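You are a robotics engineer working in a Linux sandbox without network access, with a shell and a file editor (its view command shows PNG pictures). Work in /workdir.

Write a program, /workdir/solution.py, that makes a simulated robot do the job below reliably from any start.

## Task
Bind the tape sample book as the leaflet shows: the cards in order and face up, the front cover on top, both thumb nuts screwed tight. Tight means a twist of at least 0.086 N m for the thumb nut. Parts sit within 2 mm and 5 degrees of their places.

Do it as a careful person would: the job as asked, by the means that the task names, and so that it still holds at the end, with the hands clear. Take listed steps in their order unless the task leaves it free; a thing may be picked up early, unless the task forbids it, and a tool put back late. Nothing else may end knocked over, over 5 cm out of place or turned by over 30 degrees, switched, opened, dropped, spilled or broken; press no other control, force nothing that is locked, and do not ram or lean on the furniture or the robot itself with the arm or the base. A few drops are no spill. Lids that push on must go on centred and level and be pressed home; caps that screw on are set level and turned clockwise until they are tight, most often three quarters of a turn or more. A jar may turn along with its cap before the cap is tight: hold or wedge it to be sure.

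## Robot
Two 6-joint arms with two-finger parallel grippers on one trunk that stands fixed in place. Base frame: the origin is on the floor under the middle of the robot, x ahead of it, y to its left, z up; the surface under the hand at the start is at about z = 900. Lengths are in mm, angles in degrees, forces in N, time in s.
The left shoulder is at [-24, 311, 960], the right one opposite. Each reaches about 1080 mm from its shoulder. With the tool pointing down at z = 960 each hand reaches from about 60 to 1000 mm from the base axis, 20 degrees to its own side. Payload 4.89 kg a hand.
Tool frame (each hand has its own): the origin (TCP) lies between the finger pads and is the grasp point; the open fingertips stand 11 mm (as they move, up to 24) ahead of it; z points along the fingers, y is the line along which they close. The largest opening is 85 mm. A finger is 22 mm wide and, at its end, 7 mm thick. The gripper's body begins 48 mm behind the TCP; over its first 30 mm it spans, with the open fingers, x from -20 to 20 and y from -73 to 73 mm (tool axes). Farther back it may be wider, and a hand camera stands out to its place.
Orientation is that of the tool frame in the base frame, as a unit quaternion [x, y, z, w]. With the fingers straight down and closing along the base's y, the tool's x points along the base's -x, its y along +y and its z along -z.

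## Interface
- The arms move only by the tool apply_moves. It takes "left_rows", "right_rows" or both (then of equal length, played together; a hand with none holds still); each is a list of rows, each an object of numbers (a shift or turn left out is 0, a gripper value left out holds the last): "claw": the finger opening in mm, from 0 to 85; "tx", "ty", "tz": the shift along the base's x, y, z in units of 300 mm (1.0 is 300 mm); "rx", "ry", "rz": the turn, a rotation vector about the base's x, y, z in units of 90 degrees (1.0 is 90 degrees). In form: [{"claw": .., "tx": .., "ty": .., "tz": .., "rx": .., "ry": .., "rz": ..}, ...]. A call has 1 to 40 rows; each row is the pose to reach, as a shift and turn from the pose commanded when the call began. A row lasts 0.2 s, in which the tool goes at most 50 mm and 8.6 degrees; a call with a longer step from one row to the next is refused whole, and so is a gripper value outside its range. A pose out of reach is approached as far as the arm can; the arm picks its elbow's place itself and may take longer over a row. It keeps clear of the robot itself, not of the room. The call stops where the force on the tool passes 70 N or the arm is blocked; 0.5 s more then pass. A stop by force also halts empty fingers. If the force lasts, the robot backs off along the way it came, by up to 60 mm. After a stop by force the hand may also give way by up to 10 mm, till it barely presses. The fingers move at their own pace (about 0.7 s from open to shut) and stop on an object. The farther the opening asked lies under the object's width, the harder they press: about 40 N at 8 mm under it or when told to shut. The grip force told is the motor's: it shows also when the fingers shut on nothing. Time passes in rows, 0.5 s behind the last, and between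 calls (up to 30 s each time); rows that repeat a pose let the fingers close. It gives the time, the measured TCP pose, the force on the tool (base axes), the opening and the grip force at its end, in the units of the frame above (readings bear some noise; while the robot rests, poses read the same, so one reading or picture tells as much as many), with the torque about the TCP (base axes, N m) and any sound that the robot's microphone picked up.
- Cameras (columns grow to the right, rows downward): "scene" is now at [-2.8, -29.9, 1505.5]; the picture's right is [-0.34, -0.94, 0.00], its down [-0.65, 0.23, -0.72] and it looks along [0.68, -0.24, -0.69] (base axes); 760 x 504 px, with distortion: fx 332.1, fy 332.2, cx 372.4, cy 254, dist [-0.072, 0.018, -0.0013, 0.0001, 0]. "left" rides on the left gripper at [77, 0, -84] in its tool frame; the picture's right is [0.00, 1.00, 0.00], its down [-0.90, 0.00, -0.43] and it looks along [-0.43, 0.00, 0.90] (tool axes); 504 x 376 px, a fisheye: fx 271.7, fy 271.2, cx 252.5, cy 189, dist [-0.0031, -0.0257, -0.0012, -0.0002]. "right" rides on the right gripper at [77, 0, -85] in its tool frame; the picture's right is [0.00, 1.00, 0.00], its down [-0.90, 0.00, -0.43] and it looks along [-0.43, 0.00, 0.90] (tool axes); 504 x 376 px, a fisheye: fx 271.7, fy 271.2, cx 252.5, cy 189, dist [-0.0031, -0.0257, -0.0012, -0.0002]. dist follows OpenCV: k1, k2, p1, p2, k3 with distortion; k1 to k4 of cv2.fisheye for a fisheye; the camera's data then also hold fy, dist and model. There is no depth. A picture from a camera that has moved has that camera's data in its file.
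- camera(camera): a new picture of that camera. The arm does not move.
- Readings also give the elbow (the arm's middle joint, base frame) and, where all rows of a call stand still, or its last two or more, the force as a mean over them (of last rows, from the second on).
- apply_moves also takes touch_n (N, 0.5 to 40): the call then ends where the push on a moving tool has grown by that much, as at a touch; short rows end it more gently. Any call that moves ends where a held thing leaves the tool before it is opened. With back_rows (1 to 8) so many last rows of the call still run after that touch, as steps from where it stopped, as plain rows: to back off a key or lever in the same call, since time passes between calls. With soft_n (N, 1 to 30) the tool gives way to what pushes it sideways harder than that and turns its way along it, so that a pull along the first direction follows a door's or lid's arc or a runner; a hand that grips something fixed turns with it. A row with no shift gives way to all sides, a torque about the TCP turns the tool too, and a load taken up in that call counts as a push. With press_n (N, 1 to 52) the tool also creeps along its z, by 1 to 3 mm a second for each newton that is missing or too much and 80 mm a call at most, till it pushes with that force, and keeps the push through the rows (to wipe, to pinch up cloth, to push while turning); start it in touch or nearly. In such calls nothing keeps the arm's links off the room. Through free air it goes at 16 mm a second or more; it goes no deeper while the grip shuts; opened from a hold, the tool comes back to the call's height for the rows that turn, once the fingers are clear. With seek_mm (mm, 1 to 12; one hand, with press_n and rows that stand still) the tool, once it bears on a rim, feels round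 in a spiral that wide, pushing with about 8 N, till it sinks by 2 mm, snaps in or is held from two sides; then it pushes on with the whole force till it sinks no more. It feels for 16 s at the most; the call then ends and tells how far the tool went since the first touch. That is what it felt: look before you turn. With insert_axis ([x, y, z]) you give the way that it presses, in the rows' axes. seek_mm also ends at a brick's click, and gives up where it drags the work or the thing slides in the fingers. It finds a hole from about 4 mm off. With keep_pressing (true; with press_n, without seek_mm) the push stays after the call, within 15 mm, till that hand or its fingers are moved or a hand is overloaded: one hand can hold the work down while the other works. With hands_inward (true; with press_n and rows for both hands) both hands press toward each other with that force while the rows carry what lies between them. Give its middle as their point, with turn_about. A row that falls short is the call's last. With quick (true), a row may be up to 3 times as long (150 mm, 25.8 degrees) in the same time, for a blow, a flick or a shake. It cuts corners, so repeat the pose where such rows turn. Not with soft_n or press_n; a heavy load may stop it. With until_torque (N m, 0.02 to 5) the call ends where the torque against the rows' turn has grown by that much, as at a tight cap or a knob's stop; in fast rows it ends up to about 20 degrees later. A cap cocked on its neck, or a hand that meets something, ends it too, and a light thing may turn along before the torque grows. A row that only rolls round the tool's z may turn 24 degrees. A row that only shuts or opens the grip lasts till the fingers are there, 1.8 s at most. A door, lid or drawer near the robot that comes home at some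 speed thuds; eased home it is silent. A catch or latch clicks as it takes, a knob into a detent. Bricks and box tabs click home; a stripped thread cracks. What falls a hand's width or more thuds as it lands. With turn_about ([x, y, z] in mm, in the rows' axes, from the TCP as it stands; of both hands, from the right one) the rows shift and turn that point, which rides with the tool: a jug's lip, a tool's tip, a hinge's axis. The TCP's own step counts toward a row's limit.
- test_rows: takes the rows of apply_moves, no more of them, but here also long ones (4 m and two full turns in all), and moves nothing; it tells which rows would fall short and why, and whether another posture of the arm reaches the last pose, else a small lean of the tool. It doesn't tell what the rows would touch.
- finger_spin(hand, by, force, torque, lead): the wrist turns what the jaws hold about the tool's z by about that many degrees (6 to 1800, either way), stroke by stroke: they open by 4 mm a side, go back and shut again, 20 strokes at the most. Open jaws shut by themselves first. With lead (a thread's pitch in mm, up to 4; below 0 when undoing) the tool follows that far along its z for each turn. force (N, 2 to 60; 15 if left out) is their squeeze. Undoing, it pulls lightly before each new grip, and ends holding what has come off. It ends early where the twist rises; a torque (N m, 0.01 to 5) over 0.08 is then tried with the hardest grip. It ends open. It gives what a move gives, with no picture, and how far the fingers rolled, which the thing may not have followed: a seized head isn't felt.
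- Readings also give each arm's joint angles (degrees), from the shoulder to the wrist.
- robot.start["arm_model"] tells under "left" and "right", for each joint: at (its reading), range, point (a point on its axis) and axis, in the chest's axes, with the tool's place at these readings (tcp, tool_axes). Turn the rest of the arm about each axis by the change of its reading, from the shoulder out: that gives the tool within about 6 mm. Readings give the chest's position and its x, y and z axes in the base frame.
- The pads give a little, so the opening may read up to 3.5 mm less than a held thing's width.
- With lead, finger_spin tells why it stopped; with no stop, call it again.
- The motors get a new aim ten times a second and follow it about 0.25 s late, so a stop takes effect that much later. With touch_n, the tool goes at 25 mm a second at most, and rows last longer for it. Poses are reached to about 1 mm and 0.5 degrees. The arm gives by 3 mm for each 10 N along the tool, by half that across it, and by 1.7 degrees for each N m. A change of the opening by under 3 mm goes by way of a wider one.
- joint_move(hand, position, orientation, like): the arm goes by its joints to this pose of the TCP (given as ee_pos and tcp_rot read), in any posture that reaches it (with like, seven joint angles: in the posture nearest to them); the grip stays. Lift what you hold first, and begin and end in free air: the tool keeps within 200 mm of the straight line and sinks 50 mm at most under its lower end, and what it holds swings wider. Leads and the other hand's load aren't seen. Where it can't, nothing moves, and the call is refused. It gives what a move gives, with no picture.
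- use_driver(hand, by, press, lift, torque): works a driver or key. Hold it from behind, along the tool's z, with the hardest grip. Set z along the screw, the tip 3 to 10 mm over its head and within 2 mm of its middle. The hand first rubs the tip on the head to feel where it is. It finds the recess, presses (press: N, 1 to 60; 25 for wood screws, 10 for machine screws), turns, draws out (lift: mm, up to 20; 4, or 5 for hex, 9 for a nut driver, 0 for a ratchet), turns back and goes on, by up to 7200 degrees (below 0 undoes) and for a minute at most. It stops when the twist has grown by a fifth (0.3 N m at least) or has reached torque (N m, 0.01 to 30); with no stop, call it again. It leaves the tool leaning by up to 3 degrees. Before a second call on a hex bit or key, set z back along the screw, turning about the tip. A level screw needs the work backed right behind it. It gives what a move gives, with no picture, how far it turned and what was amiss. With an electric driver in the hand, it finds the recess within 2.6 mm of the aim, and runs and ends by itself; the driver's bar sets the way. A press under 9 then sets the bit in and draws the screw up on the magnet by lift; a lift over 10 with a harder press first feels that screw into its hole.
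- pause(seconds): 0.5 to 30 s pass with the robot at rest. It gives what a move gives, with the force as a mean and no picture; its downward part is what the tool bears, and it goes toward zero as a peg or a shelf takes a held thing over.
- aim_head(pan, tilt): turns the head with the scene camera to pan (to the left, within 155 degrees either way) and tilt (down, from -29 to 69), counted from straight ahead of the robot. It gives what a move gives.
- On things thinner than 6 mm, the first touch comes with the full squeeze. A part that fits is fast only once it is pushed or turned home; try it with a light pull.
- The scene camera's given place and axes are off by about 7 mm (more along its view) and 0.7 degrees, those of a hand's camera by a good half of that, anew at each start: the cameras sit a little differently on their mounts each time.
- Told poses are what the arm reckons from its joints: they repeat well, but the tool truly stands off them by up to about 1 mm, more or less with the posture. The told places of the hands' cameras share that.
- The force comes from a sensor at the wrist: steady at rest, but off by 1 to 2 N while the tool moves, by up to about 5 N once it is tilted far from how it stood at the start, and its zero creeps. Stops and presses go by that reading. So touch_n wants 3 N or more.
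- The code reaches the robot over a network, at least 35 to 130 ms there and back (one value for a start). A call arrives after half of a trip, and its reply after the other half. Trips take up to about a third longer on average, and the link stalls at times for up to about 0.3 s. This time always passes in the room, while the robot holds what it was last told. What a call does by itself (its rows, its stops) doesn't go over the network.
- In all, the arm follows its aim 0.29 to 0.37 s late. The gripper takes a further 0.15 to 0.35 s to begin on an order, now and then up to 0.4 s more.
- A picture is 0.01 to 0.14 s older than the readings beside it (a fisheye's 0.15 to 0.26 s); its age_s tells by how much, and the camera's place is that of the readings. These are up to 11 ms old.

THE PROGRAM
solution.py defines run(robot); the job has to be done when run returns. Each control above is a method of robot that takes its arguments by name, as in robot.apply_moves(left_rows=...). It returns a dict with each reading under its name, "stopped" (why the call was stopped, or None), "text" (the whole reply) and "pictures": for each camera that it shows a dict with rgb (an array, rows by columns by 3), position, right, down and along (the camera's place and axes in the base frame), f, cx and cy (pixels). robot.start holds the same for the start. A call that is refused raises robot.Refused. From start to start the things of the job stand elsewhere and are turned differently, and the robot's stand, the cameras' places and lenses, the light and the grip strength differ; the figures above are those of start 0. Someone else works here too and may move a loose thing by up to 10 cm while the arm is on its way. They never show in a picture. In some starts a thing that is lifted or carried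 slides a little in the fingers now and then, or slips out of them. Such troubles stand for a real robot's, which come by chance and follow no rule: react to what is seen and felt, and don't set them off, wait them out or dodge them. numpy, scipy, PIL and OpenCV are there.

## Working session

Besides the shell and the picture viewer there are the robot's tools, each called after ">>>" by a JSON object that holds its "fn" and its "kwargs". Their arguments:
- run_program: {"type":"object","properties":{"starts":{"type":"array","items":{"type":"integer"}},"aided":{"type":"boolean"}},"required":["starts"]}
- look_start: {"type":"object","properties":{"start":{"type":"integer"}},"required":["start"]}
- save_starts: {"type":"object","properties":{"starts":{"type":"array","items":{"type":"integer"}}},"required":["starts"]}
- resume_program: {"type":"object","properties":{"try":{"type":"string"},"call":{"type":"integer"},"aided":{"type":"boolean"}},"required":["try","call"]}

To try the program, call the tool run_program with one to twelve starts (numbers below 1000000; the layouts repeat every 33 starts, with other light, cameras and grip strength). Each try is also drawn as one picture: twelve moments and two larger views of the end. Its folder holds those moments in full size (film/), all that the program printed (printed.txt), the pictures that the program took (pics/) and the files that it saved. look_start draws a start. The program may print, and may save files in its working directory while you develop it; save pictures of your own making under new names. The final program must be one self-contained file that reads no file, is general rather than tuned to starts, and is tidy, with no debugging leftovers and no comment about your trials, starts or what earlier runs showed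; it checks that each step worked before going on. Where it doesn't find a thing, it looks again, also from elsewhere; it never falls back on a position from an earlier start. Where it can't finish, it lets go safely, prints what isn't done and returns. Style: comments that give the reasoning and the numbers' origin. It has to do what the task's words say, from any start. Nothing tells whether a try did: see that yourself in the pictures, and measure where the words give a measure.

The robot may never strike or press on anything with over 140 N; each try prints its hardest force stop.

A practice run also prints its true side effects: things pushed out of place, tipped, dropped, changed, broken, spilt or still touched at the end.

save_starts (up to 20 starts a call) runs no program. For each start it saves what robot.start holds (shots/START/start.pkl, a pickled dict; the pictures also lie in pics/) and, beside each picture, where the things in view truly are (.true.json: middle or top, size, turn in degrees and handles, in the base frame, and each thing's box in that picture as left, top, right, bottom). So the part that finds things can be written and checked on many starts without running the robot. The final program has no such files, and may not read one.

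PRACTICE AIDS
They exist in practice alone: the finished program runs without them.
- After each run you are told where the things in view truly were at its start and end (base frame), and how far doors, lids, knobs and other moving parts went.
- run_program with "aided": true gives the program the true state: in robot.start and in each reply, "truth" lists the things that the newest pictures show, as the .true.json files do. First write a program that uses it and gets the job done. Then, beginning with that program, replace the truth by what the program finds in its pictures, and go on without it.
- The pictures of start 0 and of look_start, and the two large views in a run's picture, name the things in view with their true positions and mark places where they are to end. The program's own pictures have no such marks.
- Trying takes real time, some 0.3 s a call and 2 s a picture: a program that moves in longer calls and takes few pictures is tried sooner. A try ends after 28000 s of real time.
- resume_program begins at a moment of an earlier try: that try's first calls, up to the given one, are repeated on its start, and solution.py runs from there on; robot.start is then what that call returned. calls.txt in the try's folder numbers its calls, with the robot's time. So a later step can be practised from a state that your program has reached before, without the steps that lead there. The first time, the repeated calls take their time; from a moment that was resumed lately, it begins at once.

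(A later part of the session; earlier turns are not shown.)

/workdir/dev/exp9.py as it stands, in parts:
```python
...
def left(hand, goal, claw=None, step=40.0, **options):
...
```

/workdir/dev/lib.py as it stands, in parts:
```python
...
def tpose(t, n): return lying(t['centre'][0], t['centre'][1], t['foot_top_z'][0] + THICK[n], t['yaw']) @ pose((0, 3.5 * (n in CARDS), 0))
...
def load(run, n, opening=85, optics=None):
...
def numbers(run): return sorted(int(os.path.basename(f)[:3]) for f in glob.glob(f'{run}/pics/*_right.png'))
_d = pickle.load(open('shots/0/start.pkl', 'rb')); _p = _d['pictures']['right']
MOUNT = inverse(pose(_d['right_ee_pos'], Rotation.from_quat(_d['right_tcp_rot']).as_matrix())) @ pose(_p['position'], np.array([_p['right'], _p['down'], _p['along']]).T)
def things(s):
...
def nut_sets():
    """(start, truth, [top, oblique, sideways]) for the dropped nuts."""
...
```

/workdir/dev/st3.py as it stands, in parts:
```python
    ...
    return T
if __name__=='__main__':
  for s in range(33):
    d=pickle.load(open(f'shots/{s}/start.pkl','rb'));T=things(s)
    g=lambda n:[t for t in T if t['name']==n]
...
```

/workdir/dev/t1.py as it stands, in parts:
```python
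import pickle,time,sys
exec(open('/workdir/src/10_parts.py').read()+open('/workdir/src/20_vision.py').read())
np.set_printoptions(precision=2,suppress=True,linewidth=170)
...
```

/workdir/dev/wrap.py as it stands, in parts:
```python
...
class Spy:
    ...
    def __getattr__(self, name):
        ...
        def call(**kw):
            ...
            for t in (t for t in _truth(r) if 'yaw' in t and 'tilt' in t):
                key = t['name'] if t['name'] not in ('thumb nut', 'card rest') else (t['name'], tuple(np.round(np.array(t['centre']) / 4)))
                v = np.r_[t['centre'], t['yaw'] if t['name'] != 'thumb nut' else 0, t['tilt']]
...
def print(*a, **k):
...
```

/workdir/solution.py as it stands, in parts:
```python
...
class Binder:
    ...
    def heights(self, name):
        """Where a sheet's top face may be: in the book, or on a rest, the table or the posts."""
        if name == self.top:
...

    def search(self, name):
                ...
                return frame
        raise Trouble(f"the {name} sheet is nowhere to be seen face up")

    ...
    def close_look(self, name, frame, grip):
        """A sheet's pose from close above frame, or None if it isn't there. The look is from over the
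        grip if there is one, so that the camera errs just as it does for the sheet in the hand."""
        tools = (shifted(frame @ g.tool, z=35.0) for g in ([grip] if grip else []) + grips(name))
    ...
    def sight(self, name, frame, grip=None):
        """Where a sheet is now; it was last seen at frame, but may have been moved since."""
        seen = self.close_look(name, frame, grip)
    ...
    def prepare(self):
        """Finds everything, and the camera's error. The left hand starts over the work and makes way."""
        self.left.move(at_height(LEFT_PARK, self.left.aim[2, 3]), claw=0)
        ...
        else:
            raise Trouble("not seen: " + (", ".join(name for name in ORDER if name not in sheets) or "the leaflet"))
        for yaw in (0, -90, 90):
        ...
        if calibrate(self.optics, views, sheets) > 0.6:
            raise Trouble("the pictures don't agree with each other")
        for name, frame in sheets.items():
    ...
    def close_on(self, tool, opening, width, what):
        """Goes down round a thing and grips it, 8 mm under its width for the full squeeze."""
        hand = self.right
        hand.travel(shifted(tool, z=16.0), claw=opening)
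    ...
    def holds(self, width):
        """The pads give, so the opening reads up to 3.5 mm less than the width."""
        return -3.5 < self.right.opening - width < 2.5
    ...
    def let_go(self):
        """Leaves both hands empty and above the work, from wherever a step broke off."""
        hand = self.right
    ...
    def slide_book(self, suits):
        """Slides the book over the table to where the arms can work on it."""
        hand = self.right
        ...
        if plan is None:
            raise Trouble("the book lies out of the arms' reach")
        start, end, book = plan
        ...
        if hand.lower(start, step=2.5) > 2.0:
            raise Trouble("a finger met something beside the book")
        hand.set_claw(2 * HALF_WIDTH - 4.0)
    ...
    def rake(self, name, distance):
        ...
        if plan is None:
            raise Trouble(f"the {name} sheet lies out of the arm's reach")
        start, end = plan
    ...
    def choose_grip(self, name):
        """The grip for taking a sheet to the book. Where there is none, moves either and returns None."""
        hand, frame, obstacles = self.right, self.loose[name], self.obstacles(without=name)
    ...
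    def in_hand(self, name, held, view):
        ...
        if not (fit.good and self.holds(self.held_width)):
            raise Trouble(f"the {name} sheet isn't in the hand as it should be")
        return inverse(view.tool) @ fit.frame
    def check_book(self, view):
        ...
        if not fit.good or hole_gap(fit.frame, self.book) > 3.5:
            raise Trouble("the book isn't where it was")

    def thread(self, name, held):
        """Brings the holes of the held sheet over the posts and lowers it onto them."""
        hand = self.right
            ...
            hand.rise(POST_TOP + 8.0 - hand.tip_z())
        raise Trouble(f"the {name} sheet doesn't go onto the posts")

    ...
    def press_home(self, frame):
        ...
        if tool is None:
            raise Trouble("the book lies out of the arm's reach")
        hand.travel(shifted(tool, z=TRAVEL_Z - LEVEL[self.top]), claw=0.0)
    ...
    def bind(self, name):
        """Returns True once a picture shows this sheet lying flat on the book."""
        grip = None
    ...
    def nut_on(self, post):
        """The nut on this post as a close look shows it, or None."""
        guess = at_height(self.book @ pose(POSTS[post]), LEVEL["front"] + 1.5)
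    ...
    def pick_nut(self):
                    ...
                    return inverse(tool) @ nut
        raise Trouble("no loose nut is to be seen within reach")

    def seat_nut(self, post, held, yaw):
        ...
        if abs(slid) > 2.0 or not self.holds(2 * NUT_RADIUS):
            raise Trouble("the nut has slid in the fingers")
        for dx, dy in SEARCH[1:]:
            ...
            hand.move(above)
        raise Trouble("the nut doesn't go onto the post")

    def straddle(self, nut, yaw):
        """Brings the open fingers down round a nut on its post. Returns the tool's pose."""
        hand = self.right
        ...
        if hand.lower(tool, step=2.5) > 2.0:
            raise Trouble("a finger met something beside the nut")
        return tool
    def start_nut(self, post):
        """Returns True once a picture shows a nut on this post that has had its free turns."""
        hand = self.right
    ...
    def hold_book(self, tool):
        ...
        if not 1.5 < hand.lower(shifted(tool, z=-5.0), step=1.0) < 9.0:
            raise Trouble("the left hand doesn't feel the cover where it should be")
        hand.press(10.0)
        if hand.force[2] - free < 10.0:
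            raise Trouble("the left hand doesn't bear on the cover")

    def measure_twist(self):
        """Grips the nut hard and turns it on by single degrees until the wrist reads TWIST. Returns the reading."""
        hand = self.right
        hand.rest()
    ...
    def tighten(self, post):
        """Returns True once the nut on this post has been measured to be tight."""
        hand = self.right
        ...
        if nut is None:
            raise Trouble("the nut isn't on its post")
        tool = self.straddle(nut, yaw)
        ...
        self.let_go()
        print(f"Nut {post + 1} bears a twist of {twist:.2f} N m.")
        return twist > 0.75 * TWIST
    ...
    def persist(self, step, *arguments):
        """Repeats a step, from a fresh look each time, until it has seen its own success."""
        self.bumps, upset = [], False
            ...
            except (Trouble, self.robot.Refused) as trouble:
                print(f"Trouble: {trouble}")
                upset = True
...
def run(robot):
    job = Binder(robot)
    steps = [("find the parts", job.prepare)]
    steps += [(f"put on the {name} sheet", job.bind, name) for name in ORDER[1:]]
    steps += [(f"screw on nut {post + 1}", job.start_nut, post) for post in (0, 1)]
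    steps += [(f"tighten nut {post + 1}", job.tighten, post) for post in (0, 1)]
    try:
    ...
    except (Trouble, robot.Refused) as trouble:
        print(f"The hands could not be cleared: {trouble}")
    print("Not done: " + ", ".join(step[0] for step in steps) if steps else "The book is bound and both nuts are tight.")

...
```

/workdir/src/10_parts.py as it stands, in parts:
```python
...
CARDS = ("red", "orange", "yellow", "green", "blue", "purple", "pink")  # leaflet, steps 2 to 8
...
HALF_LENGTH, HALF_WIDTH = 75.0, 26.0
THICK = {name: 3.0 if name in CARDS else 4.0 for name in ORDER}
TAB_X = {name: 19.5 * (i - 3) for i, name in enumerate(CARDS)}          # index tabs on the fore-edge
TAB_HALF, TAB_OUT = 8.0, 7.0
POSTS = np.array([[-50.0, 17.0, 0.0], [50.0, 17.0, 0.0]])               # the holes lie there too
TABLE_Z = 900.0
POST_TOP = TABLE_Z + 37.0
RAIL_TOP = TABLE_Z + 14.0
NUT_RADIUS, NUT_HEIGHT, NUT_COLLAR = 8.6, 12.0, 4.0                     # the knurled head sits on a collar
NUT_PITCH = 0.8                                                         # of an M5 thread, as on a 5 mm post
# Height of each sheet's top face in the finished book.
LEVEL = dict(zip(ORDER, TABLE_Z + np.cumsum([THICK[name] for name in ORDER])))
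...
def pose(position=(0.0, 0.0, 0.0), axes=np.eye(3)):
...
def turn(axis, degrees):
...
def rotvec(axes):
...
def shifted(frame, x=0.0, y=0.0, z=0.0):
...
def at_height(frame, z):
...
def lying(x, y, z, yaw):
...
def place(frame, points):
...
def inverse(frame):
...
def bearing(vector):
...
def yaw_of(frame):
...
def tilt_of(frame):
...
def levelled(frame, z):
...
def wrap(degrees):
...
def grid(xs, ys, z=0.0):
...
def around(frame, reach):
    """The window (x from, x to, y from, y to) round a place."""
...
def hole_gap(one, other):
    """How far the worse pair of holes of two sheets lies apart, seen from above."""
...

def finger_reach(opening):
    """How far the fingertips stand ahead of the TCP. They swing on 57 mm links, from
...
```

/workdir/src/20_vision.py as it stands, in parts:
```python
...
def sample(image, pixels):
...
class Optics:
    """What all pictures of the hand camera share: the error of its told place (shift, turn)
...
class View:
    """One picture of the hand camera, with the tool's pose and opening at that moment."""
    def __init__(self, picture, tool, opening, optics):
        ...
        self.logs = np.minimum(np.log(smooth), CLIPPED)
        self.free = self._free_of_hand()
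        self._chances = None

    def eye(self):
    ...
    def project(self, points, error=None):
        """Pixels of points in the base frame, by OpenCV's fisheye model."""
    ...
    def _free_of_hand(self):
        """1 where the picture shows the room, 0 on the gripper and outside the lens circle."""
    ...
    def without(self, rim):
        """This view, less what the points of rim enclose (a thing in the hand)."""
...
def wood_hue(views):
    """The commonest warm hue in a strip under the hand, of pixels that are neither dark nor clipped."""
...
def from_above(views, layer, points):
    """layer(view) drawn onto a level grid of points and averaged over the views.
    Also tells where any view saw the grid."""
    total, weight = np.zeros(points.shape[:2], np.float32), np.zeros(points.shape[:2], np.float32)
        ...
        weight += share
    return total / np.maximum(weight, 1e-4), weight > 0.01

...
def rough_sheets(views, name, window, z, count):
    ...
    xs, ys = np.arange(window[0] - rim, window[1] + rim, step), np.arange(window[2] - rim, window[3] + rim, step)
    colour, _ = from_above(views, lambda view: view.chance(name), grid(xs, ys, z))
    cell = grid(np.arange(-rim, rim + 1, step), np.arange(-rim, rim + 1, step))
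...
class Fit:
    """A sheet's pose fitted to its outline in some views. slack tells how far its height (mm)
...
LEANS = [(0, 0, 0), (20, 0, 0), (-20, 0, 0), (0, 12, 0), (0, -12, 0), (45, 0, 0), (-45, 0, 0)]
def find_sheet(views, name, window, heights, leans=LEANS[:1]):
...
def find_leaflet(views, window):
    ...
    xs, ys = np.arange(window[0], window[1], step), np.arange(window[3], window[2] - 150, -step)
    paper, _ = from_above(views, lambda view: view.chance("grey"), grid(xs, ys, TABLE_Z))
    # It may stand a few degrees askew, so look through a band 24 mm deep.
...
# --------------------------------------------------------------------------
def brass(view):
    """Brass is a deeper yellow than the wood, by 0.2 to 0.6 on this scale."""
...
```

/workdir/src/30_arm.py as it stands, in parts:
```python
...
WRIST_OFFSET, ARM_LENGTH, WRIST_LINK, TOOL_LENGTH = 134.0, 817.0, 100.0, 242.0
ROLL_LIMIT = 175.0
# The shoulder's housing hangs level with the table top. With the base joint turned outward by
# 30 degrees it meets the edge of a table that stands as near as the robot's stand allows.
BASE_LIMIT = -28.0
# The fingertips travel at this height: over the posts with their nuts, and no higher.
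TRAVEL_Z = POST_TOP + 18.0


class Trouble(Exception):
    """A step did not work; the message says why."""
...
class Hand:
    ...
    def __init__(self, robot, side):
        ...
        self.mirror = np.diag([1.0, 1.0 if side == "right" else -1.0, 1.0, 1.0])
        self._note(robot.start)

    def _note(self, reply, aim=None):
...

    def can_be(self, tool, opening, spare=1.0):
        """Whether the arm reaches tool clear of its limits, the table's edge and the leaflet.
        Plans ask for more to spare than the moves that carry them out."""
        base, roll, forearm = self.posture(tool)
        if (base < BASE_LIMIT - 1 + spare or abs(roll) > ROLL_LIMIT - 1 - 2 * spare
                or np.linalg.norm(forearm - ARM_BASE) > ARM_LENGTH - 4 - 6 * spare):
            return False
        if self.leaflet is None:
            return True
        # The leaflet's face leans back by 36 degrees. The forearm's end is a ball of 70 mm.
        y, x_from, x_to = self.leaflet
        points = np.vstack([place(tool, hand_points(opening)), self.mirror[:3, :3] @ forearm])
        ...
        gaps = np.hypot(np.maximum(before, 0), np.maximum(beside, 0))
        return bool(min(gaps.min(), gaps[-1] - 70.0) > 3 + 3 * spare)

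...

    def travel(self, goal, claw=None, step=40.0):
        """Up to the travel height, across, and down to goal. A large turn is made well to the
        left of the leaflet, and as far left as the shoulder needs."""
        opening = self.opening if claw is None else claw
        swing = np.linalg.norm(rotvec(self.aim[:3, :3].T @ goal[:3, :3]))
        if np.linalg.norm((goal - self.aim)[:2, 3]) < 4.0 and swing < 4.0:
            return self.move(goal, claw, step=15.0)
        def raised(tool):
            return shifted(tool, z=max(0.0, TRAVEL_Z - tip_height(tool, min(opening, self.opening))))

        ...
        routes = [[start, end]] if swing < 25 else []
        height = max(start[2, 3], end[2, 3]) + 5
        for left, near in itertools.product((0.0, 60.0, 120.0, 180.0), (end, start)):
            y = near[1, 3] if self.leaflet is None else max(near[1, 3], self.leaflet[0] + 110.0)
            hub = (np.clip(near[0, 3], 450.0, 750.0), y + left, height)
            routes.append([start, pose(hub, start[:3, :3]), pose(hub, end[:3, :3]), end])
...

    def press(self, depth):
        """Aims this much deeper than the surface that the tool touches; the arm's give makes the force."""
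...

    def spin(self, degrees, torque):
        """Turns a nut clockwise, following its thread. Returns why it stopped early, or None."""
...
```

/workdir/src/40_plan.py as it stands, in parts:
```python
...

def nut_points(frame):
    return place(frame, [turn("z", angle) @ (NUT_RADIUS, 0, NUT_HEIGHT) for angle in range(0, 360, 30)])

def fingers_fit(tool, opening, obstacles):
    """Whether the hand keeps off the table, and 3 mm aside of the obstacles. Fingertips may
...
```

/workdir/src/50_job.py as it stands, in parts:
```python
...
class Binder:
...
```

```bash
cd /workdir; cp -r src /tmp/src_v20; python3 - <<'E'
p='src/10_parts.py'; s=open(p).read()
s=s.replace('''NUT_RADIUS, NUT_HEIGHT, NUT_COLLAR = 8.6, 12.0, 4.0                     # the knurled head sits on a collar
''','''NUT_RADIUS, NUT_HEIGHT = 8.6, 12.0
COLLAR_RADIUS, COLLAR_HEIGHT = 5.5, 4.0                                 # the nut's knurled head sits on a collar
''')
s=s.replace('''def finger_reach(opening):''','''def distance(one, other):
    """Between two places, seen from above."""
    return float(np.linalg.norm(one[:2, 3] - other[:2, 3]))


def finger_reach(opening):''')
open(p,'w').write(s)

p='src/20_vision.py'; s=open(p).read()
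s=s.replace('''        self.free = self._free_of_hand()
''','''        self.free = self._free_of_hand()
        self.blown = float((rgb[..., 1] >= 252)[self.free > 0].mean())
''')
a=s.index('def brass(view)')
s=s[:a]+'''CIRCLE = np.array([turn("z", angle)[:, 0] for angle in range(0, 360, 6)])
NUT_HEAD = np.vstack([NUT_RADIUS * CIRCLE + (0, 0, z) for z in (COLLAR_HEIGHT, NUT_HEIGHT)])
NUT_COLLAR = np.vstack([COLLAR_RADIUS * CIRCLE + (0, 0, z) for z in (0, COLLAR_HEIGHT)])


def nut_points(frame):
    return place(frame, np.vstack([NUT_HEAD[::5], NUT_COLLAR[::5]]))


def brass(view):
    """Brass is a deeper yellow than the wood, by 0.2 to 0.6 on this scale."""
    off, _ = view.off("wood")
    return 0.5 * off[..., 0] - off[..., 1]


def rough_nuts(views, window, z):
    """Places within window where a disc of a nut's size stands out on the table or the cover
    (at height z), the clearest first."""
    def layer(view):
        # A glare turns the top white, so on the table any hue counts that is not the wood's.
        return np.clip((np.abs(brass(view)) if z == TABLE_Z else brass(view)) / 0.3, 0, 1)

    step = 1.5
    points = grid(np.arange(window[0], window[1], step), np.arange(window[2], window[3], step), z + 9.0)
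    radius = np.linalg.norm(grid(np.arange(-21.0, 22.0, step), np.arange(-21.0, 22.0, step)), axis=-1)
    disc, ring = radius < NUT_RADIUS - 2, (radius > NUT_RADIUS + 5) & (radius < NUT_RADIUS + 11)
    score = cv2.filter2D(from_above(views, layer, points), -1, (disc / disc.sum() - ring / ring.sum()).astype(np.float32))
    found = []
    while len(found) < 40 and score.max() > 0.2:
        row, column = np.unravel_index(score.argmax(), score.shape)
        found.append(lying(*points[row, column, :2], z, 0.0))
        cv2.circle(score, (int(column), int(row)), int(16 / step), -1.0, -1)
    return found


class NutFit:
    """A nut's place fitted to its head's silhouette in one view. Its height and tilt stay as guessed."""

    def __init__(self, view, guess, reach):
        normals, image, self.frame = CIRCLE[:, :2], brass(view), guess
        for search in (reach, reach / 2, 1.2, 1.2):
            # The silhouette's point for each direction in the picture is the farthest of both rims.
            pixels = view.project(place(self.frame, NUT_HEAD))
            pixels = pixels[(normals @ pixels.T).argmax(1)]
            middle, *moved = view.project(place(self.frame, (0, 0, NUT_HEIGHT / 2)) + np.eye(3, k=-1))
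            per_mm = (np.array(moved) - middle).T
            limit = search * np.linalg.norm(per_mm, axis=0).mean()
            offsets = np.arange(-limit, limit + 0.01, 0.25)

            def profile(layer, shift):
                return sample(layer, pixels[:, None] + (offsets + shift)[:, None] * normals[:, None])

            fall = profile(image, -1.0) + profile(image, -2.0) - profile(image, 1.0) - profile(image, 2.0)
            shown = sample(view.free, pixels[None])[0] > 0.99
            fall *= profile(view.free, 2.0) > 0.99
            offset, found = offsets[fall.argmax(1)], shown & (fall.max(1) > 0.12)
            # Unknowns: the shift in x and y, and the swell by blur (pixels, hardly one).
            rows = np.column_stack([normals @ per_mm, np.ones(len(normals))])
            values = least_squares(lambda v: np.r_[(rows @ v - offset)[found], v * (0.02, 0.02, 3.0)], np.zeros(3),
                                   loss="cauchy", f_scale=max(0.6, limit / 4)).x
            self.frame = shifted(self.frame, *values[:2])
        agree = found & (np.abs(rows @ values - offset) < 1.2)
        self.share = agree.sum() / max(shown.sum(), 1)
        self.good = agree.sum() >= 12 and self.share > 0.6


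def is_upright(view, nut):
    """In a slanting view the closed top of a standing nut is smooth: its lightness strays from an
    even slope by 0.01. The hole, the collar or the knurls make that 0.07 and more."""
    spots = np.vstack([radius * CIRCLE[::2] for radius in np.arange(0.5, 5.0, 0.75)])
    lightness = sample(view.logs[..., 1], view.project(place(nut, spots + (0, 0, NUT_HEIGHT)))[None])[0]
    slope = np.column_stack([spots[:, :2], np.ones(len(spots))])
    return (lightness - slope @ np.linalg.lstsq(slope, lightness, rcond=None)[0]).std() < 0.035


def fallen_nut(views, guess):
    """The pose of a nut that has fallen over near guess, or None. It can rest upside down, on its
    side, or on the rims of head and collar; the silhouette that covers the most brass tells which."""
    middle, half, fine = guess[:3, 3] + (0, 0, NUT_HEIGHT / 2), 60, 4
    shifts = grid(np.arange(-14.0, 14.1, 0.5), np.arange(-14.0, 14.1, 0.5))
    patches = []
    for view in views:
        corner = view.project(middle).round() - half
        pixels = grid(np.arange(2 * half + 1), np.arange(2 * half + 1))[..., :2] + corner
        patch = sample(brass(view), pixels)
        patch /= max(np.percentile(patch[half - 15:half + 16, half - 15:half + 16], 80), 0.15)
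        area = (np.linalg.norm(view.eye() - middle) / view.focal[0]) ** 2
        patches.append((corner, (np.clip((patch - 0.35) / 0.2, -1, 1) * sample(view.free, pixels) * area).astype(np.float32)))
    best, best_score = None, 90.0 * len(views)      # square mm; a whole nut covers about 200
    for tilt, azimuth in [(180, 0), *itertools.product((50, 90), range(0, 360, 10))]:
        axes = turn("z", azimuth) @ turn("y", tilt)
        nut = pose(middle - axes[:, 2] * NUT_HEIGHT / 2, axes)
        nut = shifted(nut, z=guess[2, 3] - nut_points(nut)[:, 2].min())
        score = 0.0
        for view, (corner, patch) in zip(views, patches):
            shape = np.zeros(np.multiply(patch.shape, fine), np.uint8)
            for part in (NUT_HEAD, NUT_COLLAR):
                pixels = (view.project(place(nut, part)) - corner + 0.5) * fine
                cv2.fillConvexPoly(shape, cv2.convexHull(pixels.astype(np.int32)), 1)
            shape = cv2.resize(shape.astype(np.float32), patch.shape, interpolation=cv2.INTER_AREA)
            covered = cv2.filter2D(patch, -1, shape, borderType=cv2.BORDER_CONSTANT)
            score = score + sample(covered, view.project(middle + shifts) - view.project(middle) + half)
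        if score.max() > best_score:
            best, best_score = shifted(nut, *shifts[np.unravel_index(score.argmax(), score.shape)]), score.max()
    return best
'''
s=s.replace('''    Also tells where any view saw the grid."""''','''    """''').replace('''averaged over the views.
    """''','''averaged over the views, the steepest counting most."""''')
s=s.replace("return total / np.maximum(weight, 1e-4), weight > 0.01","return total / np.maximum(weight, 1e-4)")
s=s.replace("colour, _ = from_above","colour = from_above").replace("paper, _ = from_above","paper = from_above")
open(p,'w').write(s)
E
grep -n "from_above" -A1 src/20_vision.py | head -20
cat > /tmp/up.py <<'E'
exec(open('/workdir/dev/lib.py').read())
import time
rng=np.random.default_rng(0); bad=0
for s,t,V in nut_sets():
    c=np.array(t['centre']); g=lying(*(c[:2]+rng.uniform(-4,4,2)),900,0); t0=time.time()
    fit=next((f for f in (NutFit(v,g,5.0) for v in V[:2]) if f.good),None)
    n=fit.frame if fit and is_upright(V[1],fit.frame) else fallen_nut(V[:2],g)
    e=None if n is None else np.linalg.norm(place(n,(0,0,6))-c)
    if n is None or abs(tilt_of(n)-t['tilt'])>5 or e>1.6: print(s,t['tilt'],None if n is None else (tilt_of(n),e))
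    # a blank place
    g=shifted(g,0,28.0); fit=next((f for f in (NutFit(v,g,5.0) for v in V[:2]) if f.good),None)
    if fit or fallen_nut(V[:2],g) is not None: print('phantom',s,fit and fit.share)
print(time.time()-t0)
E
sed -i 's/^def nut_points(frame):\n    return place(frame, \[turn.*//' src/40_plan.py; python3 - <<'E'
p='/workdir/src/40_plan.py'; s=open(p).read()
a=s.index('def nut_points'); b=s.index('def fingers_fit'); open(p,'w').write(s[:a]+s[b:])
E
python3 /tmp/up.py
```

```text
142:def from_above(views, layer, points):
143-    """layer(view) drawn onto a level grid of points and averaged over the views, the steepest counting most."""
--
163:    colour = from_above(views, lambda view: view.chance(name), grid(xs, ys, z))
164-    cell = grid(np.arange(-rim, rim + 1, step), np.arange(-rim, rim + 1, step))
--
390:    paper = from_above(views, lambda view: view.chance("grey"), grid(xs, ys, TABLE_Z))
391-    # It may stand a few degrees askew, so look through a band 24 mm deep.
--
430:    score = cv2.filter2D(from_above(views, layer, points), -1, (disc / disc.sum() - ring / ring.sum()).astype(np.float32))
431-    found = []
1011 90 (np.float64(90.0), np.float64(1.8069692658688283))
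0.7292861938476562
```

```bash
cd /workdir; python3 - <<'E'
p='src/30_arm.py'; s=open(p).read()
s=s.replace('''# The fingertips travel at this height: over the posts with their nuts, and no higher.
TRAVEL_Z = POST_TOP + 18.0
''','''# Empty fingertips travel at this height: 10 mm over a nut that has just been set on its post.
TRAVEL_Z = POST_TOP + 18.0
''')
s=s.replace('''    def can_be(self, tool, opening, spare=1.0):
        """Whether the arm reaches tool clear of its limits, the table's edge and the leaflet.
        Plans ask for more to spare than the moves that carry them out."""
        base, roll, forearm = self.posture(tool)
        if (base < BASE_LIMIT - 1 + spare or abs(roll) > ROLL_LIMIT - 1 - 2 * spare
                or np.linalg.norm(forearm - ARM_BASE) > ARM_LENGTH - 4 - 6 * spare):
            return False
        if self.leaflet is None:
            return True
        # The leaflet's face leans back by 36 degrees. The forearm's end is a ball of 70 mm.
''','''    def wrist_points(self, tool):
        """The wrist's middle and the forearm's end."""
        return np.array([place(tool, (0, 0, -TOOL_LENGTH)), self.mirror[:3, :3] @ self.posture(tool)[2]])

    def can_be(self, tool, opening, spare=1.0):
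        """Whether the arm reaches tool clear of its limits, the table and the leaflet.
        Plans ask for more to spare than the moves that carry them out."""
        base, roll, forearm = self.posture(tool)
        if (base < BASE_LIMIT - 1 + spare or abs(roll) > ROLL_LIMIT - 1 - 2 * spare
                or np.linalg.norm(forearm - ARM_BASE) > ARM_LENGTH - 4 - 6 * spare
                or forearm[2] - FOREARM_RADIUS < POST_TOP + 10 + 3 * spare):
            return False
        if self.leaflet is None:
            return True
        # The leaflet's face leans back by 36 degrees.
''')
s=s.replace("gaps[-1] - 70.0","gaps[-1] - FOREARM_RADIUS")
s=s.replace('''ROLL_LIMIT = 175.0
''','''ROLL_LIMIT = 175.0
FOREARM_RADIUS = 70.0                  # of a ball that holds the housing at the forearm's end
''')
s=s.replace('''    def travel(self, goal, claw=None, step=40.0):
        """Up to the travel height, across, and down to goal. A large turn is made well to the
        left of the leaflet, and as far left as the shoulder needs."""''','''    def travel(self, goal, claw=None, step=40.0, height=TRAVEL_Z):
        """Up until the fingertips are at height, across, and down to goal. A large turn is made
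        well to the left of the leaflet, and as far left as the shoulder needs."""''')
s=s.replace("max(0.0, TRAVEL_Z - tip_height(tool, min(opening, self.opening)))","max(0.0, height - tip_height(tool, min(opening, self.opening)))")
s=s.replace('''        height = max(start[2, 3], end[2, 3]) + 5
''','').replace("y + left, height)","y + left, max(start[2, 3], end[2, 3]))")
s=s.replace("np.linalg.norm((goal - self.aim)[:2, 3]) < 4.0","distance(goal, self.aim) < 4.0")
s=s.replace('''    def spin(self, degrees, torque):''','''    def rub(self, shifts, force):
        """Moves level through these shifts (x, y) while the fingertips keep pressing with force."""
        self.play([shifted(self.aim, *shift) for shift in shifts], press_n=force)
        self.rest()

    def spin(self, degrees, torque):''')
open(p,'w').write(s)
E
cat > src/40_plan.py <<'E'


# --------------------------------------------------------------------------
# Plans: how to take hold of things. Obstacles are clouds of points.
# --------------------------------------------------------------------------
CARRY_Z = POST_TOP + 16.0       # of a carried sheet's top face; the fingertips then pass 6 mm over the posts
NUT_OPENING = 32.0              # 7 mm to spare on each side of a nut
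NUT_TIPS = 2.5                  # the fingertips hold a nut this far above its underside: by its whole head
FREE_STROKE, HELD_STROKE = 180, 120     # degrees: finger_spin's full stroke, and one that is asked for singly


def sheet_points(name, frame):
    body = grid(np.linspace(-HALF_LENGTH, HALF_LENGTH, 26), np.linspace(-HALF_WIDTH, HALF_WIDTH, 8)).reshape(-1, 3)
    tab = [(TAB_X[name] + x, -HALF_WIDTH - TAB_OUT, 0) for x in (-TAB_HALF, 0, TAB_HALF) if name in CARDS]
    return place(frame, np.vstack([body, *tab]))


def rail_points(frame):
    """The rest's two rails under a card that lies on it: 10 mm wide, and as long as the cards' spacing."""
    points = place(frame, grid((-57.0, -47.0, 47.0, 57.0), np.linspace(-44.0, 44.0, 12)).reshape(-1, 3))
    points[:, 2] = RAIL_TOP
    return points


def beside(frame, points):
    """How far each point lies outside a sheet at frame (with room for any tab), seen from above."""
    local = place(inverse(levelled(frame, 0.0)), points)[:, :2] + (0.0, TAB_OUT / 2)
    return (np.abs(local) - (HALF_LENGTH, HALF_WIDTH + TAB_OUT / 2)).max(axis=1)


def fingers_fit(tool, opening, obstacles):
    """Whether the hand keeps off the table, and 3 mm aside of the obstacles. Fingertips may
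    graze the top of a thing, as they must to pick a card off it."""
    return tip_height(tool, opening) > TABLE_Z - 0.8 and hand_gap(tool, opening, obstacles - (0, 0, 4.0)) > 3.0


class Grip:
    """The fingers take a sheet by its long edges. flip tells at which end the camera is, pitch
    (degrees) how the hand leans along the sheet, along (mm) where the pads hold it, and under (mm)
    how far they reach under it: the deeper the firmer, if there is room."""

    def __init__(self, name, flip, pitch, along, under):
        axes = turn("y", pitch) @ turn("z", 0 if flip else 180) @ DOWN
        self.along = along
        self.cost = abs(pitch) + abs(along) / 3 + 2 * flip + {7.0: 0, 3.0: 25, 0.5: 60}[under]
        if under == 7.0:
            # The tips must stay over the stack while the holes are 6 mm on the posts.
            under = max(min(under, POST_TOP - 7.2 - LEVEL[name] + THICK[name]), 3.0 + abs(pitch) / 12)
        depth = THICK[name] + under
        # A leaning pad crosses the sheet's edge with one corner; lower is that corner's side.
        lower, slope, sunk = np.sign(pitch) or 1.0, np.tan(np.radians(abs(pitch))), depth - THICK[name] / 2
        half = (min(sunk / (slope + 1e-9), 22.0 * np.cos(np.radians(pitch))) + sunk * slope) / 2
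        # The pad must bear on 10 mm of the edge, and clear the index tab or bear squarely on it.
        from_tab = abs(along - TAB_X.get(name, 999))
        on_tab = from_tab <= max(half - 5.0, 3.0)
        self.sound = half > 5.0 and (on_tab or from_tab >= TAB_HALF + half + 3.0)
        self.cost += 3 * on_tab
        self.width = 2 * HALF_WIDTH + TAB_OUT * on_tab
        self.opening = self.width + 16.0
        corner = np.array([along + lower * (half - sunk * slope), -TAB_OUT / 2 * on_tab, -depth])
        tip = corner - lower * 11.0 * turn("y", pitch)[:, 0]
        self.tool = pose(tip - finger_reach(self.width - 2) * axes[:, 2], axes)      # in the sheet's frame


@functools.lru_cache(maxsize=None)
def grips(name):
    """All sound grips on a sheet, the plainest first."""
    choices = itertools.product((0, 1), range(-36, 37, 3), range(-30, 31, 3), (7.0, 3.0, 0.5))
    return sorted((grip for grip in itertools.starmap(functools.partial(Grip, name), choices) if grip.sound),
                  key=lambda grip: grip.cost)


def usable_grips(hand, choices, frame, obstacles, spare=1.0):
    """Those of choices with which the hand can pick up a sheet at frame."""
    nearby = obstacles[beside(frame, obstacles) < 150.0]
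    for grip in choices:
        tool = frame @ grip.tool
        if (tip_height(tool, grip.width) > TABLE_Z - 0.8
                and hand.can_follow([tool, levelled(frame, CARRY_Z) @ grip.tool], grip.opening, spare)
                and all(fingers_fit(tool, opening, nearby) for opening in (grip.width, grip.opening))):
            yield grip


def serves(hand, grip, name, book, spare=1.0):
    """Whether a sheet in this grip can be brought down on the book."""
    low, high = (at_height(book, z) @ grip.tool for z in (LEVEL[name] + 3.0, CARRY_Z))
    camera_z = place(low, (77.0, 0.0, -85.0))[2]
    return camera_z > RAIL_TOP + 40.0 and hand.can_follow([low, high], grip.opening, spare)


def plan_drag(hand, name, frame, obstacles, table_edge, suits):
    """How shut fingertips, pressing on a sheet, draw it to a place that suits and where it can be
    gripped: the tool's pose at the start, and the sheet's at the end. None if there is no way."""
    underside = sheet_points(name, frame)[:, 2].min() - THICK[name]
    ahead = obstacles[(obstacles[:, 2] > underside + 1.5) & (beside(frame, obstacles) > -1.0)]
    ends = []
    for way, direction in itertools.product((25, 40, 55, 75, 100), range(0, 360, 20)):
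        path = [shifted(frame, *(t * way * turn("z", direction)[:2, 0])) for t in np.linspace(0, 1, 6)[1:]]
        met = ahead[np.any([beside(step, ahead) < 0.0 for step in path], axis=0)]
        below = obstacles[beside(path[-1], obstacles) < 2.0]
        end = levelled(path[-1], below[:, 2].max(initial=TABLE_Z) + THICK[name])
        # Best is a short way to a level bed: bare table, or something under both ends.
        bed = place(inverse(end), below[below[:, 2] > end[2, 3] - THICK[name] - 1.0])[:, 0]
        rocks = len(bed) > 0 and not bed.min() < -20.0 < 20.0 < bed.max()
        if end[2, 3] < POST_TOP and sheet_points(name, end)[:, 1].max() < table_edge and suits(end):
            ends.append((way + 120 * (len(met) > 0) + 3 * len(met) + 70 * rocks, end))
    for _, end in sorted(ends, key=lambda entry: entry[0])[:40]:
        if next(usable_grips(hand, grips(name)[::7], end, obstacles, spare=2.0), None) is None:
            continue
        shift = (end - frame)[:2, 3]
        # A hand that leans to the left reaches nearer to the shoulder and the leaflet.
        for lean, along, yaw in itertools.product((0, 20, 35), (0, -20, 20, -40, 40), (0, 90, -90)):
            tool = tips_at(*place(frame, (along, 0, 0)), 0.0, yaw, lean, 90.0)
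            if (hand.can_follow([shifted(tool, z=40.0), tool, shifted(tool, *shift)], 0.0)
                    and all(fingers_fit(shifted(tool, *(t * shift)), 0.0, obstacles) for t in np.linspace(0, 1, 6))):
                return tool, end
    return None


def plan_slide(hand, book, obstacles, table_edge, suits):
    """The shortest slide of the book to a pose that suits, 8 mm clear of the obstacles:
    the tool's pose at its start and its end, and the book's pose then."""
    shifts = itertools.product(range(-40, 41, 20), range(-20, 161, 20), range(-90, 91, 15))
    for dx, dy, dyaw in sorted(shifts, key=lambda s: np.hypot(s[0], s[1]) + abs(s[2]))[1:]:
        path = [shifted(book @ lying(0, 0, 0, t * dyaw), t * dx, t * dy) for t in np.linspace(0, 1, 9)]
        if (sheet_points("back", path[-1])[:, 1].max() > table_edge
                or any(beside(frame, obstacles).min() < 8.0 for frame in path[2:])):
            continue
        for flip in (180.0, 0.0):
            tools = [tips_at(*frame[:2, 3], TABLE_Z + 0.5, 2 * HALF_WIDTH, yaw_of(frame) + flip) for frame in path]
            if hand.can_follow(tools, 76.0) and fingers_fit(tools[0], 76.0, obstacles) and suits(path[-1]):
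                return tools[0], tools[-1], path[-1]
    return None


def plan_nut_shift(hand, nut, obstacles, spots):
    """How to take a nut that has fallen over or stands hemmed in, and set it down at one of the free
    spots, turned towards upright. Returns both tool poses and the nut's width in the grip, or None.

    Near the table the hand can lean by 30 degrees to its camera's side and by 57 to the other.
    A turn of 72 degrees is enough: the nut then settles from its side onto its foot, or from
    its head onto its side, since its middle of mass tips over at 34 and at 62 degrees."""
    tilt, head, floor = tilt_of(nut), place(nut, (0, 0, 8.0)), nut_points(nut)[:, 2].min()
    azimuths = [bearing(nut[:, 2])] if 10 < tilt < 170 else range(0, 360, 30)
    # Each way: the hand's lean towards the nut's top, its yaw, the turn, and the width.
    ways = [(lean, yaw, min(tilt, lean + (57 if yaw else 30)), 2 * NUT_RADIUS)
            for lean, yaw in ((0, 180), (0, 0), (15, 180), (30, 180), (24, 0), (42, 0))]
    ways = [way for way in ways if way[2] >= min(tilt, 72.0)]
    # Failing these, it is only taken out into the open; one that has rolled against something, by its ends.
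    ways += [(0, yaw, 0, 2 * NUT_RADIUS) for yaw in (180, 0)] + [(0, yaw, 0, NUT_HEIGHT) for yaw in (90, -90) if 80 < tilt < 100]
    for (lean, yaw, swing, width), offset, azimuth in itertools.product(ways, (3, -3, 0, 6, -6), azimuths):
        centre = head if width > NUT_HEIGHT else place(nut, (0, 0, NUT_HEIGHT / 2))
        tool = tips_at(*centre[:2], floor + 0.8, width, azimuth + yaw, lean, azimuth)
        # Slide it level until the nut's centre lies offset mm beside the pads' middle line.
        level = tool[:3, 0] * (1, 1, 0)
        tool = shifted(tool, *(level * (place(inverse(tool), centre)[0] - offset) / (level @ level)))
        if not (place(inverse(tool), centre)[2] < finger_reach(width) + 0.5
                and hand.can_follow([tool, shifted(tool, z=60.0)], width + 15.0)
                and all(fingers_fit(tool, opening, obstacles) for opening in (width, width + 15.0))):
            continue
        for spot, heading in itertools.product(spots, sorted(range(-180, 180, 30), key=abs)):
            down = pose(spot, turn("z", azimuth + heading) @ turn("y", -swing) @ turn("z", -azimuth)) @ shifted(tool, *-centre)
            lowest = nut_points(down @ inverse(tool) @ nut)[:, 2].min()
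            drop = lowest - tip_height(down, width)         # by which the fingers would touch first
            down = shifted(down, z=TABLE_Z - lowest + max(drop, 0.0))
            if (drop < 2.0 and hand.can_follow([down, shifted(down, z=60.0)], width + 15.0, spare=2.0)
                    and fingers_fit(down, width + 15.0, obstacles)):
                return tool, down, width
    return None


def strokes(hand, book, post, stroke):
    """Ways to stand for turning the nut on a post: the hand's first yaw, and its poses over a stroke.
    finger_spin rolls clockwise from there, and up to 15 degrees more where it tightens."""
    x, y, z = place(book, POSTS[post])
    for yaw in sorted(range(-180, 180, 15), key=lambda yaw: abs(yaw - 90)):
        tools = [tips_at(x, y, z + NUT_TIPS, 2 * NUT_RADIUS, yaw - a) for a in range(-15, stroke + 31, 15)]
        if hand.can_follow(tools, NUT_OPENING):
            yield yaw, tools


def holds(right, left, book, post, spare=1.0):
    """Ways to hold the book down while the right hand turns the nut on this post: the pose in which
    the left fingertips press on the cover's far corner, and the right hand's first yaw. The left
    hand leans to the left and turns its slim side to the right one. The wrists must stay 170 mm
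    apart, or the robot holds the arm back."""
    nut, other = place(book, POSTS[post]), nut_points(book @ pose(POSTS[1 - post]))
    corner = place(book, (-np.sign(POSTS[post, 0]) * 60.0, -12.0, 0.0))
    ways = list(strokes(right, book, post, HELD_STROKE)) if corner[1] > nut[1] - 35.0 + 2 * spare else []
    for azimuth, lean in itertools.product((105, 90, 120, 75, 135, 60), (35.0, 40.0)) if ways else ():
        tool = tips_at(*corner, 0.0, bearing(corner + 50.0 * turn("z", azimuth)[:, 0] - nut) + 180.0, lean, azimuth)
        approach = [tool] + [shifted(tool, z=20.0) @ pose((0, 0, -back)) for back in (0, 40, 80, 120)]
        wrists = left.wrist_points(tool)[:, None] - right.wrist_points(ways[0][1][0])
        if (np.linalg.norm(wrists, axis=-1).min() < 168.0 + 2 * spare or wrists[..., 1].min() < 80.0
                or hand_gap(tool, 0.0, other) < 5.0 or not left.can_follow(approach, 0.0, spare)):
            continue
        for yaw, tools in ways:
            swept = np.vstack([place(t, hand_points(NUT_OPENING)) for t in tools])
            if all(hand_gap(t, 0.0, swept) > 12.0 + 2 * spare for t in approach):
                yield tool, yaw
                break
E
```

```text
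(no output)
```

```bash
cd /workdir; python3 - <<'E'
p='src/30_arm.py'; s=open(p).read()
a=s.index('    def travel('); b=s.index('    def press(')
s=s[:a]+'''    def travel(self, goal, claw=None, step=40.0, height=TRAVEL_Z):
        """Up until the fingertips and their load are at height, across, and down to goal. A large
        turn is made well to the left of the leaflet, and as far left as the shoulder needs."""
        opening = self.opening if claw is None else claw
        swing = np.linalg.norm(rotvec(self.aim[:3, :3].T @ goal[:3, :3]))
        if distance(goal, self.aim) < 4.0 and swing < 4.0:
            return self.move(goal, claw, step=15.0)

        def too_low(tool):
            lowest = place(tool, self.load)[:, 2].min(initial=tip_height(tool, min(opening, self.opening)))
            return max(0.0, height - lowest)

        start, end = (shifted(tool, z=too_low(tool)) for tool in (self.aim, goal))
        routes = [[end]] if swing < 25 else []
        for left, near in itertools.product((0.0, 60.0, 120.0, 180.0), (end, start)):
            y = near[1, 3] if self.leaflet is None else max(near[1, 3], self.leaflet[0] + 110.0)
            hub = [pose((np.clip(near[0, 3], 450.0, 750.0), y + left, max(start[2, 3], end[2, 3])), tool[:3, :3])
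                   for tool in (start, end)]
            lift = max(map(too_low, self.way(*hub)))
            routes.append([shifted(tool, z=lift) for tool in hub] + [end])
        if start[2, 3] > self.aim[2, 3] + 1.0:
            self.move(start, step=15.0)
        for route in routes:
            stops = [self.aim, *route, goal]
            legs = [self.way(a, b, step) for a, b in zip(stops, stops[1:]) if not np.allclose(a, b, atol=1e-6)]
            frames = [frame for leg in legs for frame in leg + leg[-1:]][:-1] or [goal]
            if self.can_follow(frames, opening, spare=0.0):
                return self.follow(frames, claw)
        raise Trouble("there is no clear way for the arm")

'''+s[b:]
s=s.replace('''        self._note(robot.start)
''','''        self.load = NO_POINTS           # points of the thing that it holds, in tool axes
        self._note(robot.start)
''')
s=s.replace('''class Trouble(Exception):''','''NO_POINTS = np.zeros((0, 3))


class Trouble(Exception):''').replace("TRAVEL_Z = POST_TOP + 18.0\n\n\nNO_POINTS","TRAVEL_Z = POST_TOP + 18.0\nNO_POINTS")
open(p,'w').write(s)
E
cat > src/50_job.py <<'E'


# --------------------------------------------------------------------------
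# The job
# --------------------------------------------------------------------------
# The part of the table that the right arm can work on (x from, x to, y from, y to).
WORK_AREA = (220.0, 1020.0, -640.0, -20.0)
SURVEY_LINES = (-300.0, -190.0, -400.0)        # the y of a survey, and of those that follow if it fails
LEFT_PARK = pose((350.0, 330.0, 1180.0), DOWN)
# A step takes one to three rounds; each mishap adds a few. Beyond these it is given up.
ROUNDS, TROUBLES = 30, 10
# Where a part is tried (mm) while it stands on a post's tip. The tips lead in from 1.5 mm off.
SEARCH = [np.zeros(2)] + [1.7 * turn("z", angle)[:2, 0] for angle in (0, 180, 60, 240, 120, 300)]
# Tight is 0.086 N m. About twice that leaves room for the sensor's 0.02 N m of noise, and is far
# under the 2 N m or so at which a brass M5 thread strips.
TWIST = 0.18
# A nut has 4.8 mm or six turns to go. Five are made with the book lying free: only when the
# nut meets the cover would the book turn along.
FREE_TURNS = 1800.0


class Binder:
    def __init__(self, robot):
        self.robot, self.optics = robot, Optics()
        self.right, self.left = Hand(robot, "right"), Hand(robot, "left")
        self.top, self.book = "back", None      # the book's uppermost sheet, and its pose
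        self.loose, self.homes = {}, {}         # where each unbound sheet was last seen, and first
        self.nuts = []                          # where the loose nuts were last seen
        self.rails, self.table_edge = NO_POINTS, WORK_AREA[3]
        self.turned = [0.0, 0.0]                # how far the nut on each post has been turned
        self.held_width, self.returns = 0.0, []     # of the thing in the hand; tool poses to put it down at
        self.trail = []                         # the poses by which the left hand has come
        self.begin_step()

    def begin_step(self):
        self.troubles = 0
        self.bumps, self.drags, self.presses = [], [], 0    # what has been tried in this step
        self.grip, self.held = None, None       # the last grip on its sheet, and the sheet's pose in it
        self.touched = False                    # whether the sheet may have moved since it was seen

    def obstacles(self, without=None):
        sheets = {**self.loose, self.top: self.book}
        clouds = [sheet_points(name, frame) for name, frame in sheets.items() if name != without]
        if without != self.top:
            clouds += [place(at_height(self.book, z), POSTS) for z in np.arange(POST_TOP, TABLE_Z, -8.0)]
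            clouds += [nut_points(self.book @ pose(post)) for post, turned in zip(POSTS, self.turned) if turned]
        return np.vstack([self.rails, *clouds, *self.bumps, *map(nut_points, self.nuts)])

    # ---- looking ---------------------------------------------------------
    def look(self):
        """The exposure varies from picture to picture, so one that is largely blown out is taken again."""
        views = []
        while len(views) < 3 and all(view.blown > 0.3 for view in views):
            picture = self.robot.camera(camera="right")["pictures"]["right"]
            views.append(View(picture, self.right.tool, self.right.opening, self.optics))
        return min(views, key=lambda view: view.blown)

    def look_from(self, tools):
        """A view with open fingers from the first of these tool poses that the arm reaches, or None."""
        tool = next((tool for tool in tools if self.right.can_be(tool, 85.0)), None)
        if tool is None:
            return None
        self.right.travel(tool, claw=85)
        return self.look()

    def survey(self, y, stops=((370, 0), (520, 0), (680, 0), (840, -15)), z=1130.0):
        """Pictures from these stops (x, lean) along the table; each covers about as much as it is high."""
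        views = (self.look_from(pose((x, y + left, z), turn("y", lean) @ DOWN) for left in (0, 50, 100)) for x, lean in stops)
        return [view for view in views if view is not None]

    def heights(self, name):
        """Where a sheet's top face may be: in the book, or on a rest, the table or the posts."""
        if name == self.top:
            return [LEVEL[name]]
        return [z + THICK[name] for z in (RAIL_TOP, TABLE_Z, POST_TOP - 8.0)]

    def search(self, name, near):
        """Looks for a sheet round the place near, then all over the table."""
        x, y = near[:2, 3]
        for survey in [(y, ((x - 50, 0), (x + 40, 0)), 1060.0), *zip(SURVEY_LINES)]:
            frame = find_sheet(self.survey(*survey), name, WORK_AREA, self.heights(name), LEANS)
            if frame is not None:
                return frame
        raise Trouble(f"the {name} sheet is nowhere to be seen face up")

    def settled(self, view, name, frame):
        """A sheet that seems level and at a height where it can lie is taken to lie just so.
        From close by, heights are good to 1.2 mm and tilts to 1.7 degrees."""
        z = min(self.heights(name)[:2] + [LEVEL[name]], key=lambda z: abs(z - frame[2, 3]))
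        if name != self.top and (tilt_of(frame) > 2.0 or abs(z - frame[2, 3]) > 1.8):
            return frame
        return levelled(Fit([view], name, levelled(frame, z), slack=(2.0, 1.0), reach=3.0).frame, z)

    def close_look(self, name, frame, grip):
        """A sheet's pose from close above frame, or None if it isn't there. The look is from over the
        grip if there is one, so that the camera errs just as it does for the sheet in the hand."""
        level = levelled(frame, max(sheet_points(name, frame)[:, 2].max() + 35.0, POST_TOP + 12.0))
        view = self.look_from(level @ choice.tool for choice in ([grip] if grip else []) + grips(name))
        if view is None:
            return None
        fit = Fit([view], name, frame, slack=(5.0, 4.0), reach=7.0)
        frame = fit.frame if fit.good and fit.share > 0.7 else find_sheet([view], name, around(frame, 50.0), self.heights(name))
        return None if frame is None else self.settled(view, name, frame)

    def sight(self, name, frame, grip=None):
        """Where a sheet is now; it was last seen at frame, but may have been moved since."""
        seen = self.close_look(name, frame, grip)
        if seen is None:
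            frame = self.search(name, frame)
            seen = self.close_look(name, frame, grip)
        if seen is None and name == self.top:
            return levelled(frame, LEVEL[name])
        return frame if seen is None else seen

    def sight_book(self, grip=None):
        self.book = self.sight(self.top, self.book, grip)

    def nut_guesses(self, views):
        """Likely places of loose nuts: on the front cover aside of the posts, and on the bare table."""
        guesses = []
        if self.top == "front":
            for guess in rough_nuts(views, around(self.book, 100.0), LEVEL["front"]):
                from_posts = np.linalg.norm(place(self.book, POSTS) - guess[:3, 3], axis=1).min()
                if beside(self.book, guess[None, :3, 3])[0] < -4.0 and from_posts > 10.0:
                    guesses.append(guess)
        taken = np.vstack([self.rails, *(sheet_points(n, f) for n, f in {**self.loose, self.top: self.book}.items())])
        for guess in rough_nuts(views, (*WORK_AREA[:2], self.right.leaflet[0] + 20.0, self.table_edge + 35.0), TABLE_Z):
            if np.linalg.norm(taken[:, :2] - guess[:2, 3], axis=1).min() > 5.0:
                guesses.append(guess)
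        return guesses

    def look_at_nut(self, guess, ahead):
        """A view with the TCP this far ahead of a nut. The camera is 77 mm behind the TCP, so
        65 gives a view from straight above and -10 a slanting one."""
        x, y, z = guess[:3, 3]
        return self.look_from(shifted(tips_at(x, y, max(TRAVEL_Z, z + 35.0), 85.0, yaw), *turn("z", yaw)[:2, 0] * ahead)
                              for yaw in (0, 45, -45, 90, -90, 135, -135))

    def sight_nut(self, guess):
        """The pose of the loose nut near guess, however it lies, or None."""
        views = [self.look_at_nut(guess, ahead) for ahead in (65.0, -10.0)]
        if None in views:
            return None
        fit = next((fit for fit in (NutFit(view, guess, reach=5.0) for view in views) if fit.good), None)
        return fit.frame if fit is not None and is_upright(views[1], fit.frame) else fallen_nut(views, guess)

    # ---- getting ready -----------------------------------------------------
    def prepare(self):
        """Finds everything, and the camera's error. The left hand starts over the work and makes way."""
        self.left.move(at_height(LEFT_PARK, self.left.aim[2, 3]), claw=0)
        self.right.move(at_height(self.right.aim, max(self.right.aim[2, 3], 1200.0)))
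        self.right.move(pose((420, SURVEY_LINES[0], 1200), DOWN))
        views, sheets = [], {}
        for y in SURVEY_LINES:
            views += self.survey(y)
            self.optics.wood = wood_hue(views[:4])
            self.right.leaflet = self.right.leaflet or find_leaflet(views, WORK_AREA)
            for name in (name for name in ORDER if name not in sheets):
                # The back cover lies on the table, the other sheets on the rests.
                z = self.heights(name)[0]
                frame = find_sheet(views[-4:], name, WORK_AREA, [z])
                if frame is not None and tilt_of(frame) < 6.0:
                    sheets[name] = levelled(frame, z)
            if len(sheets) == len(ORDER) and self.right.leaflet:
                break
        else:
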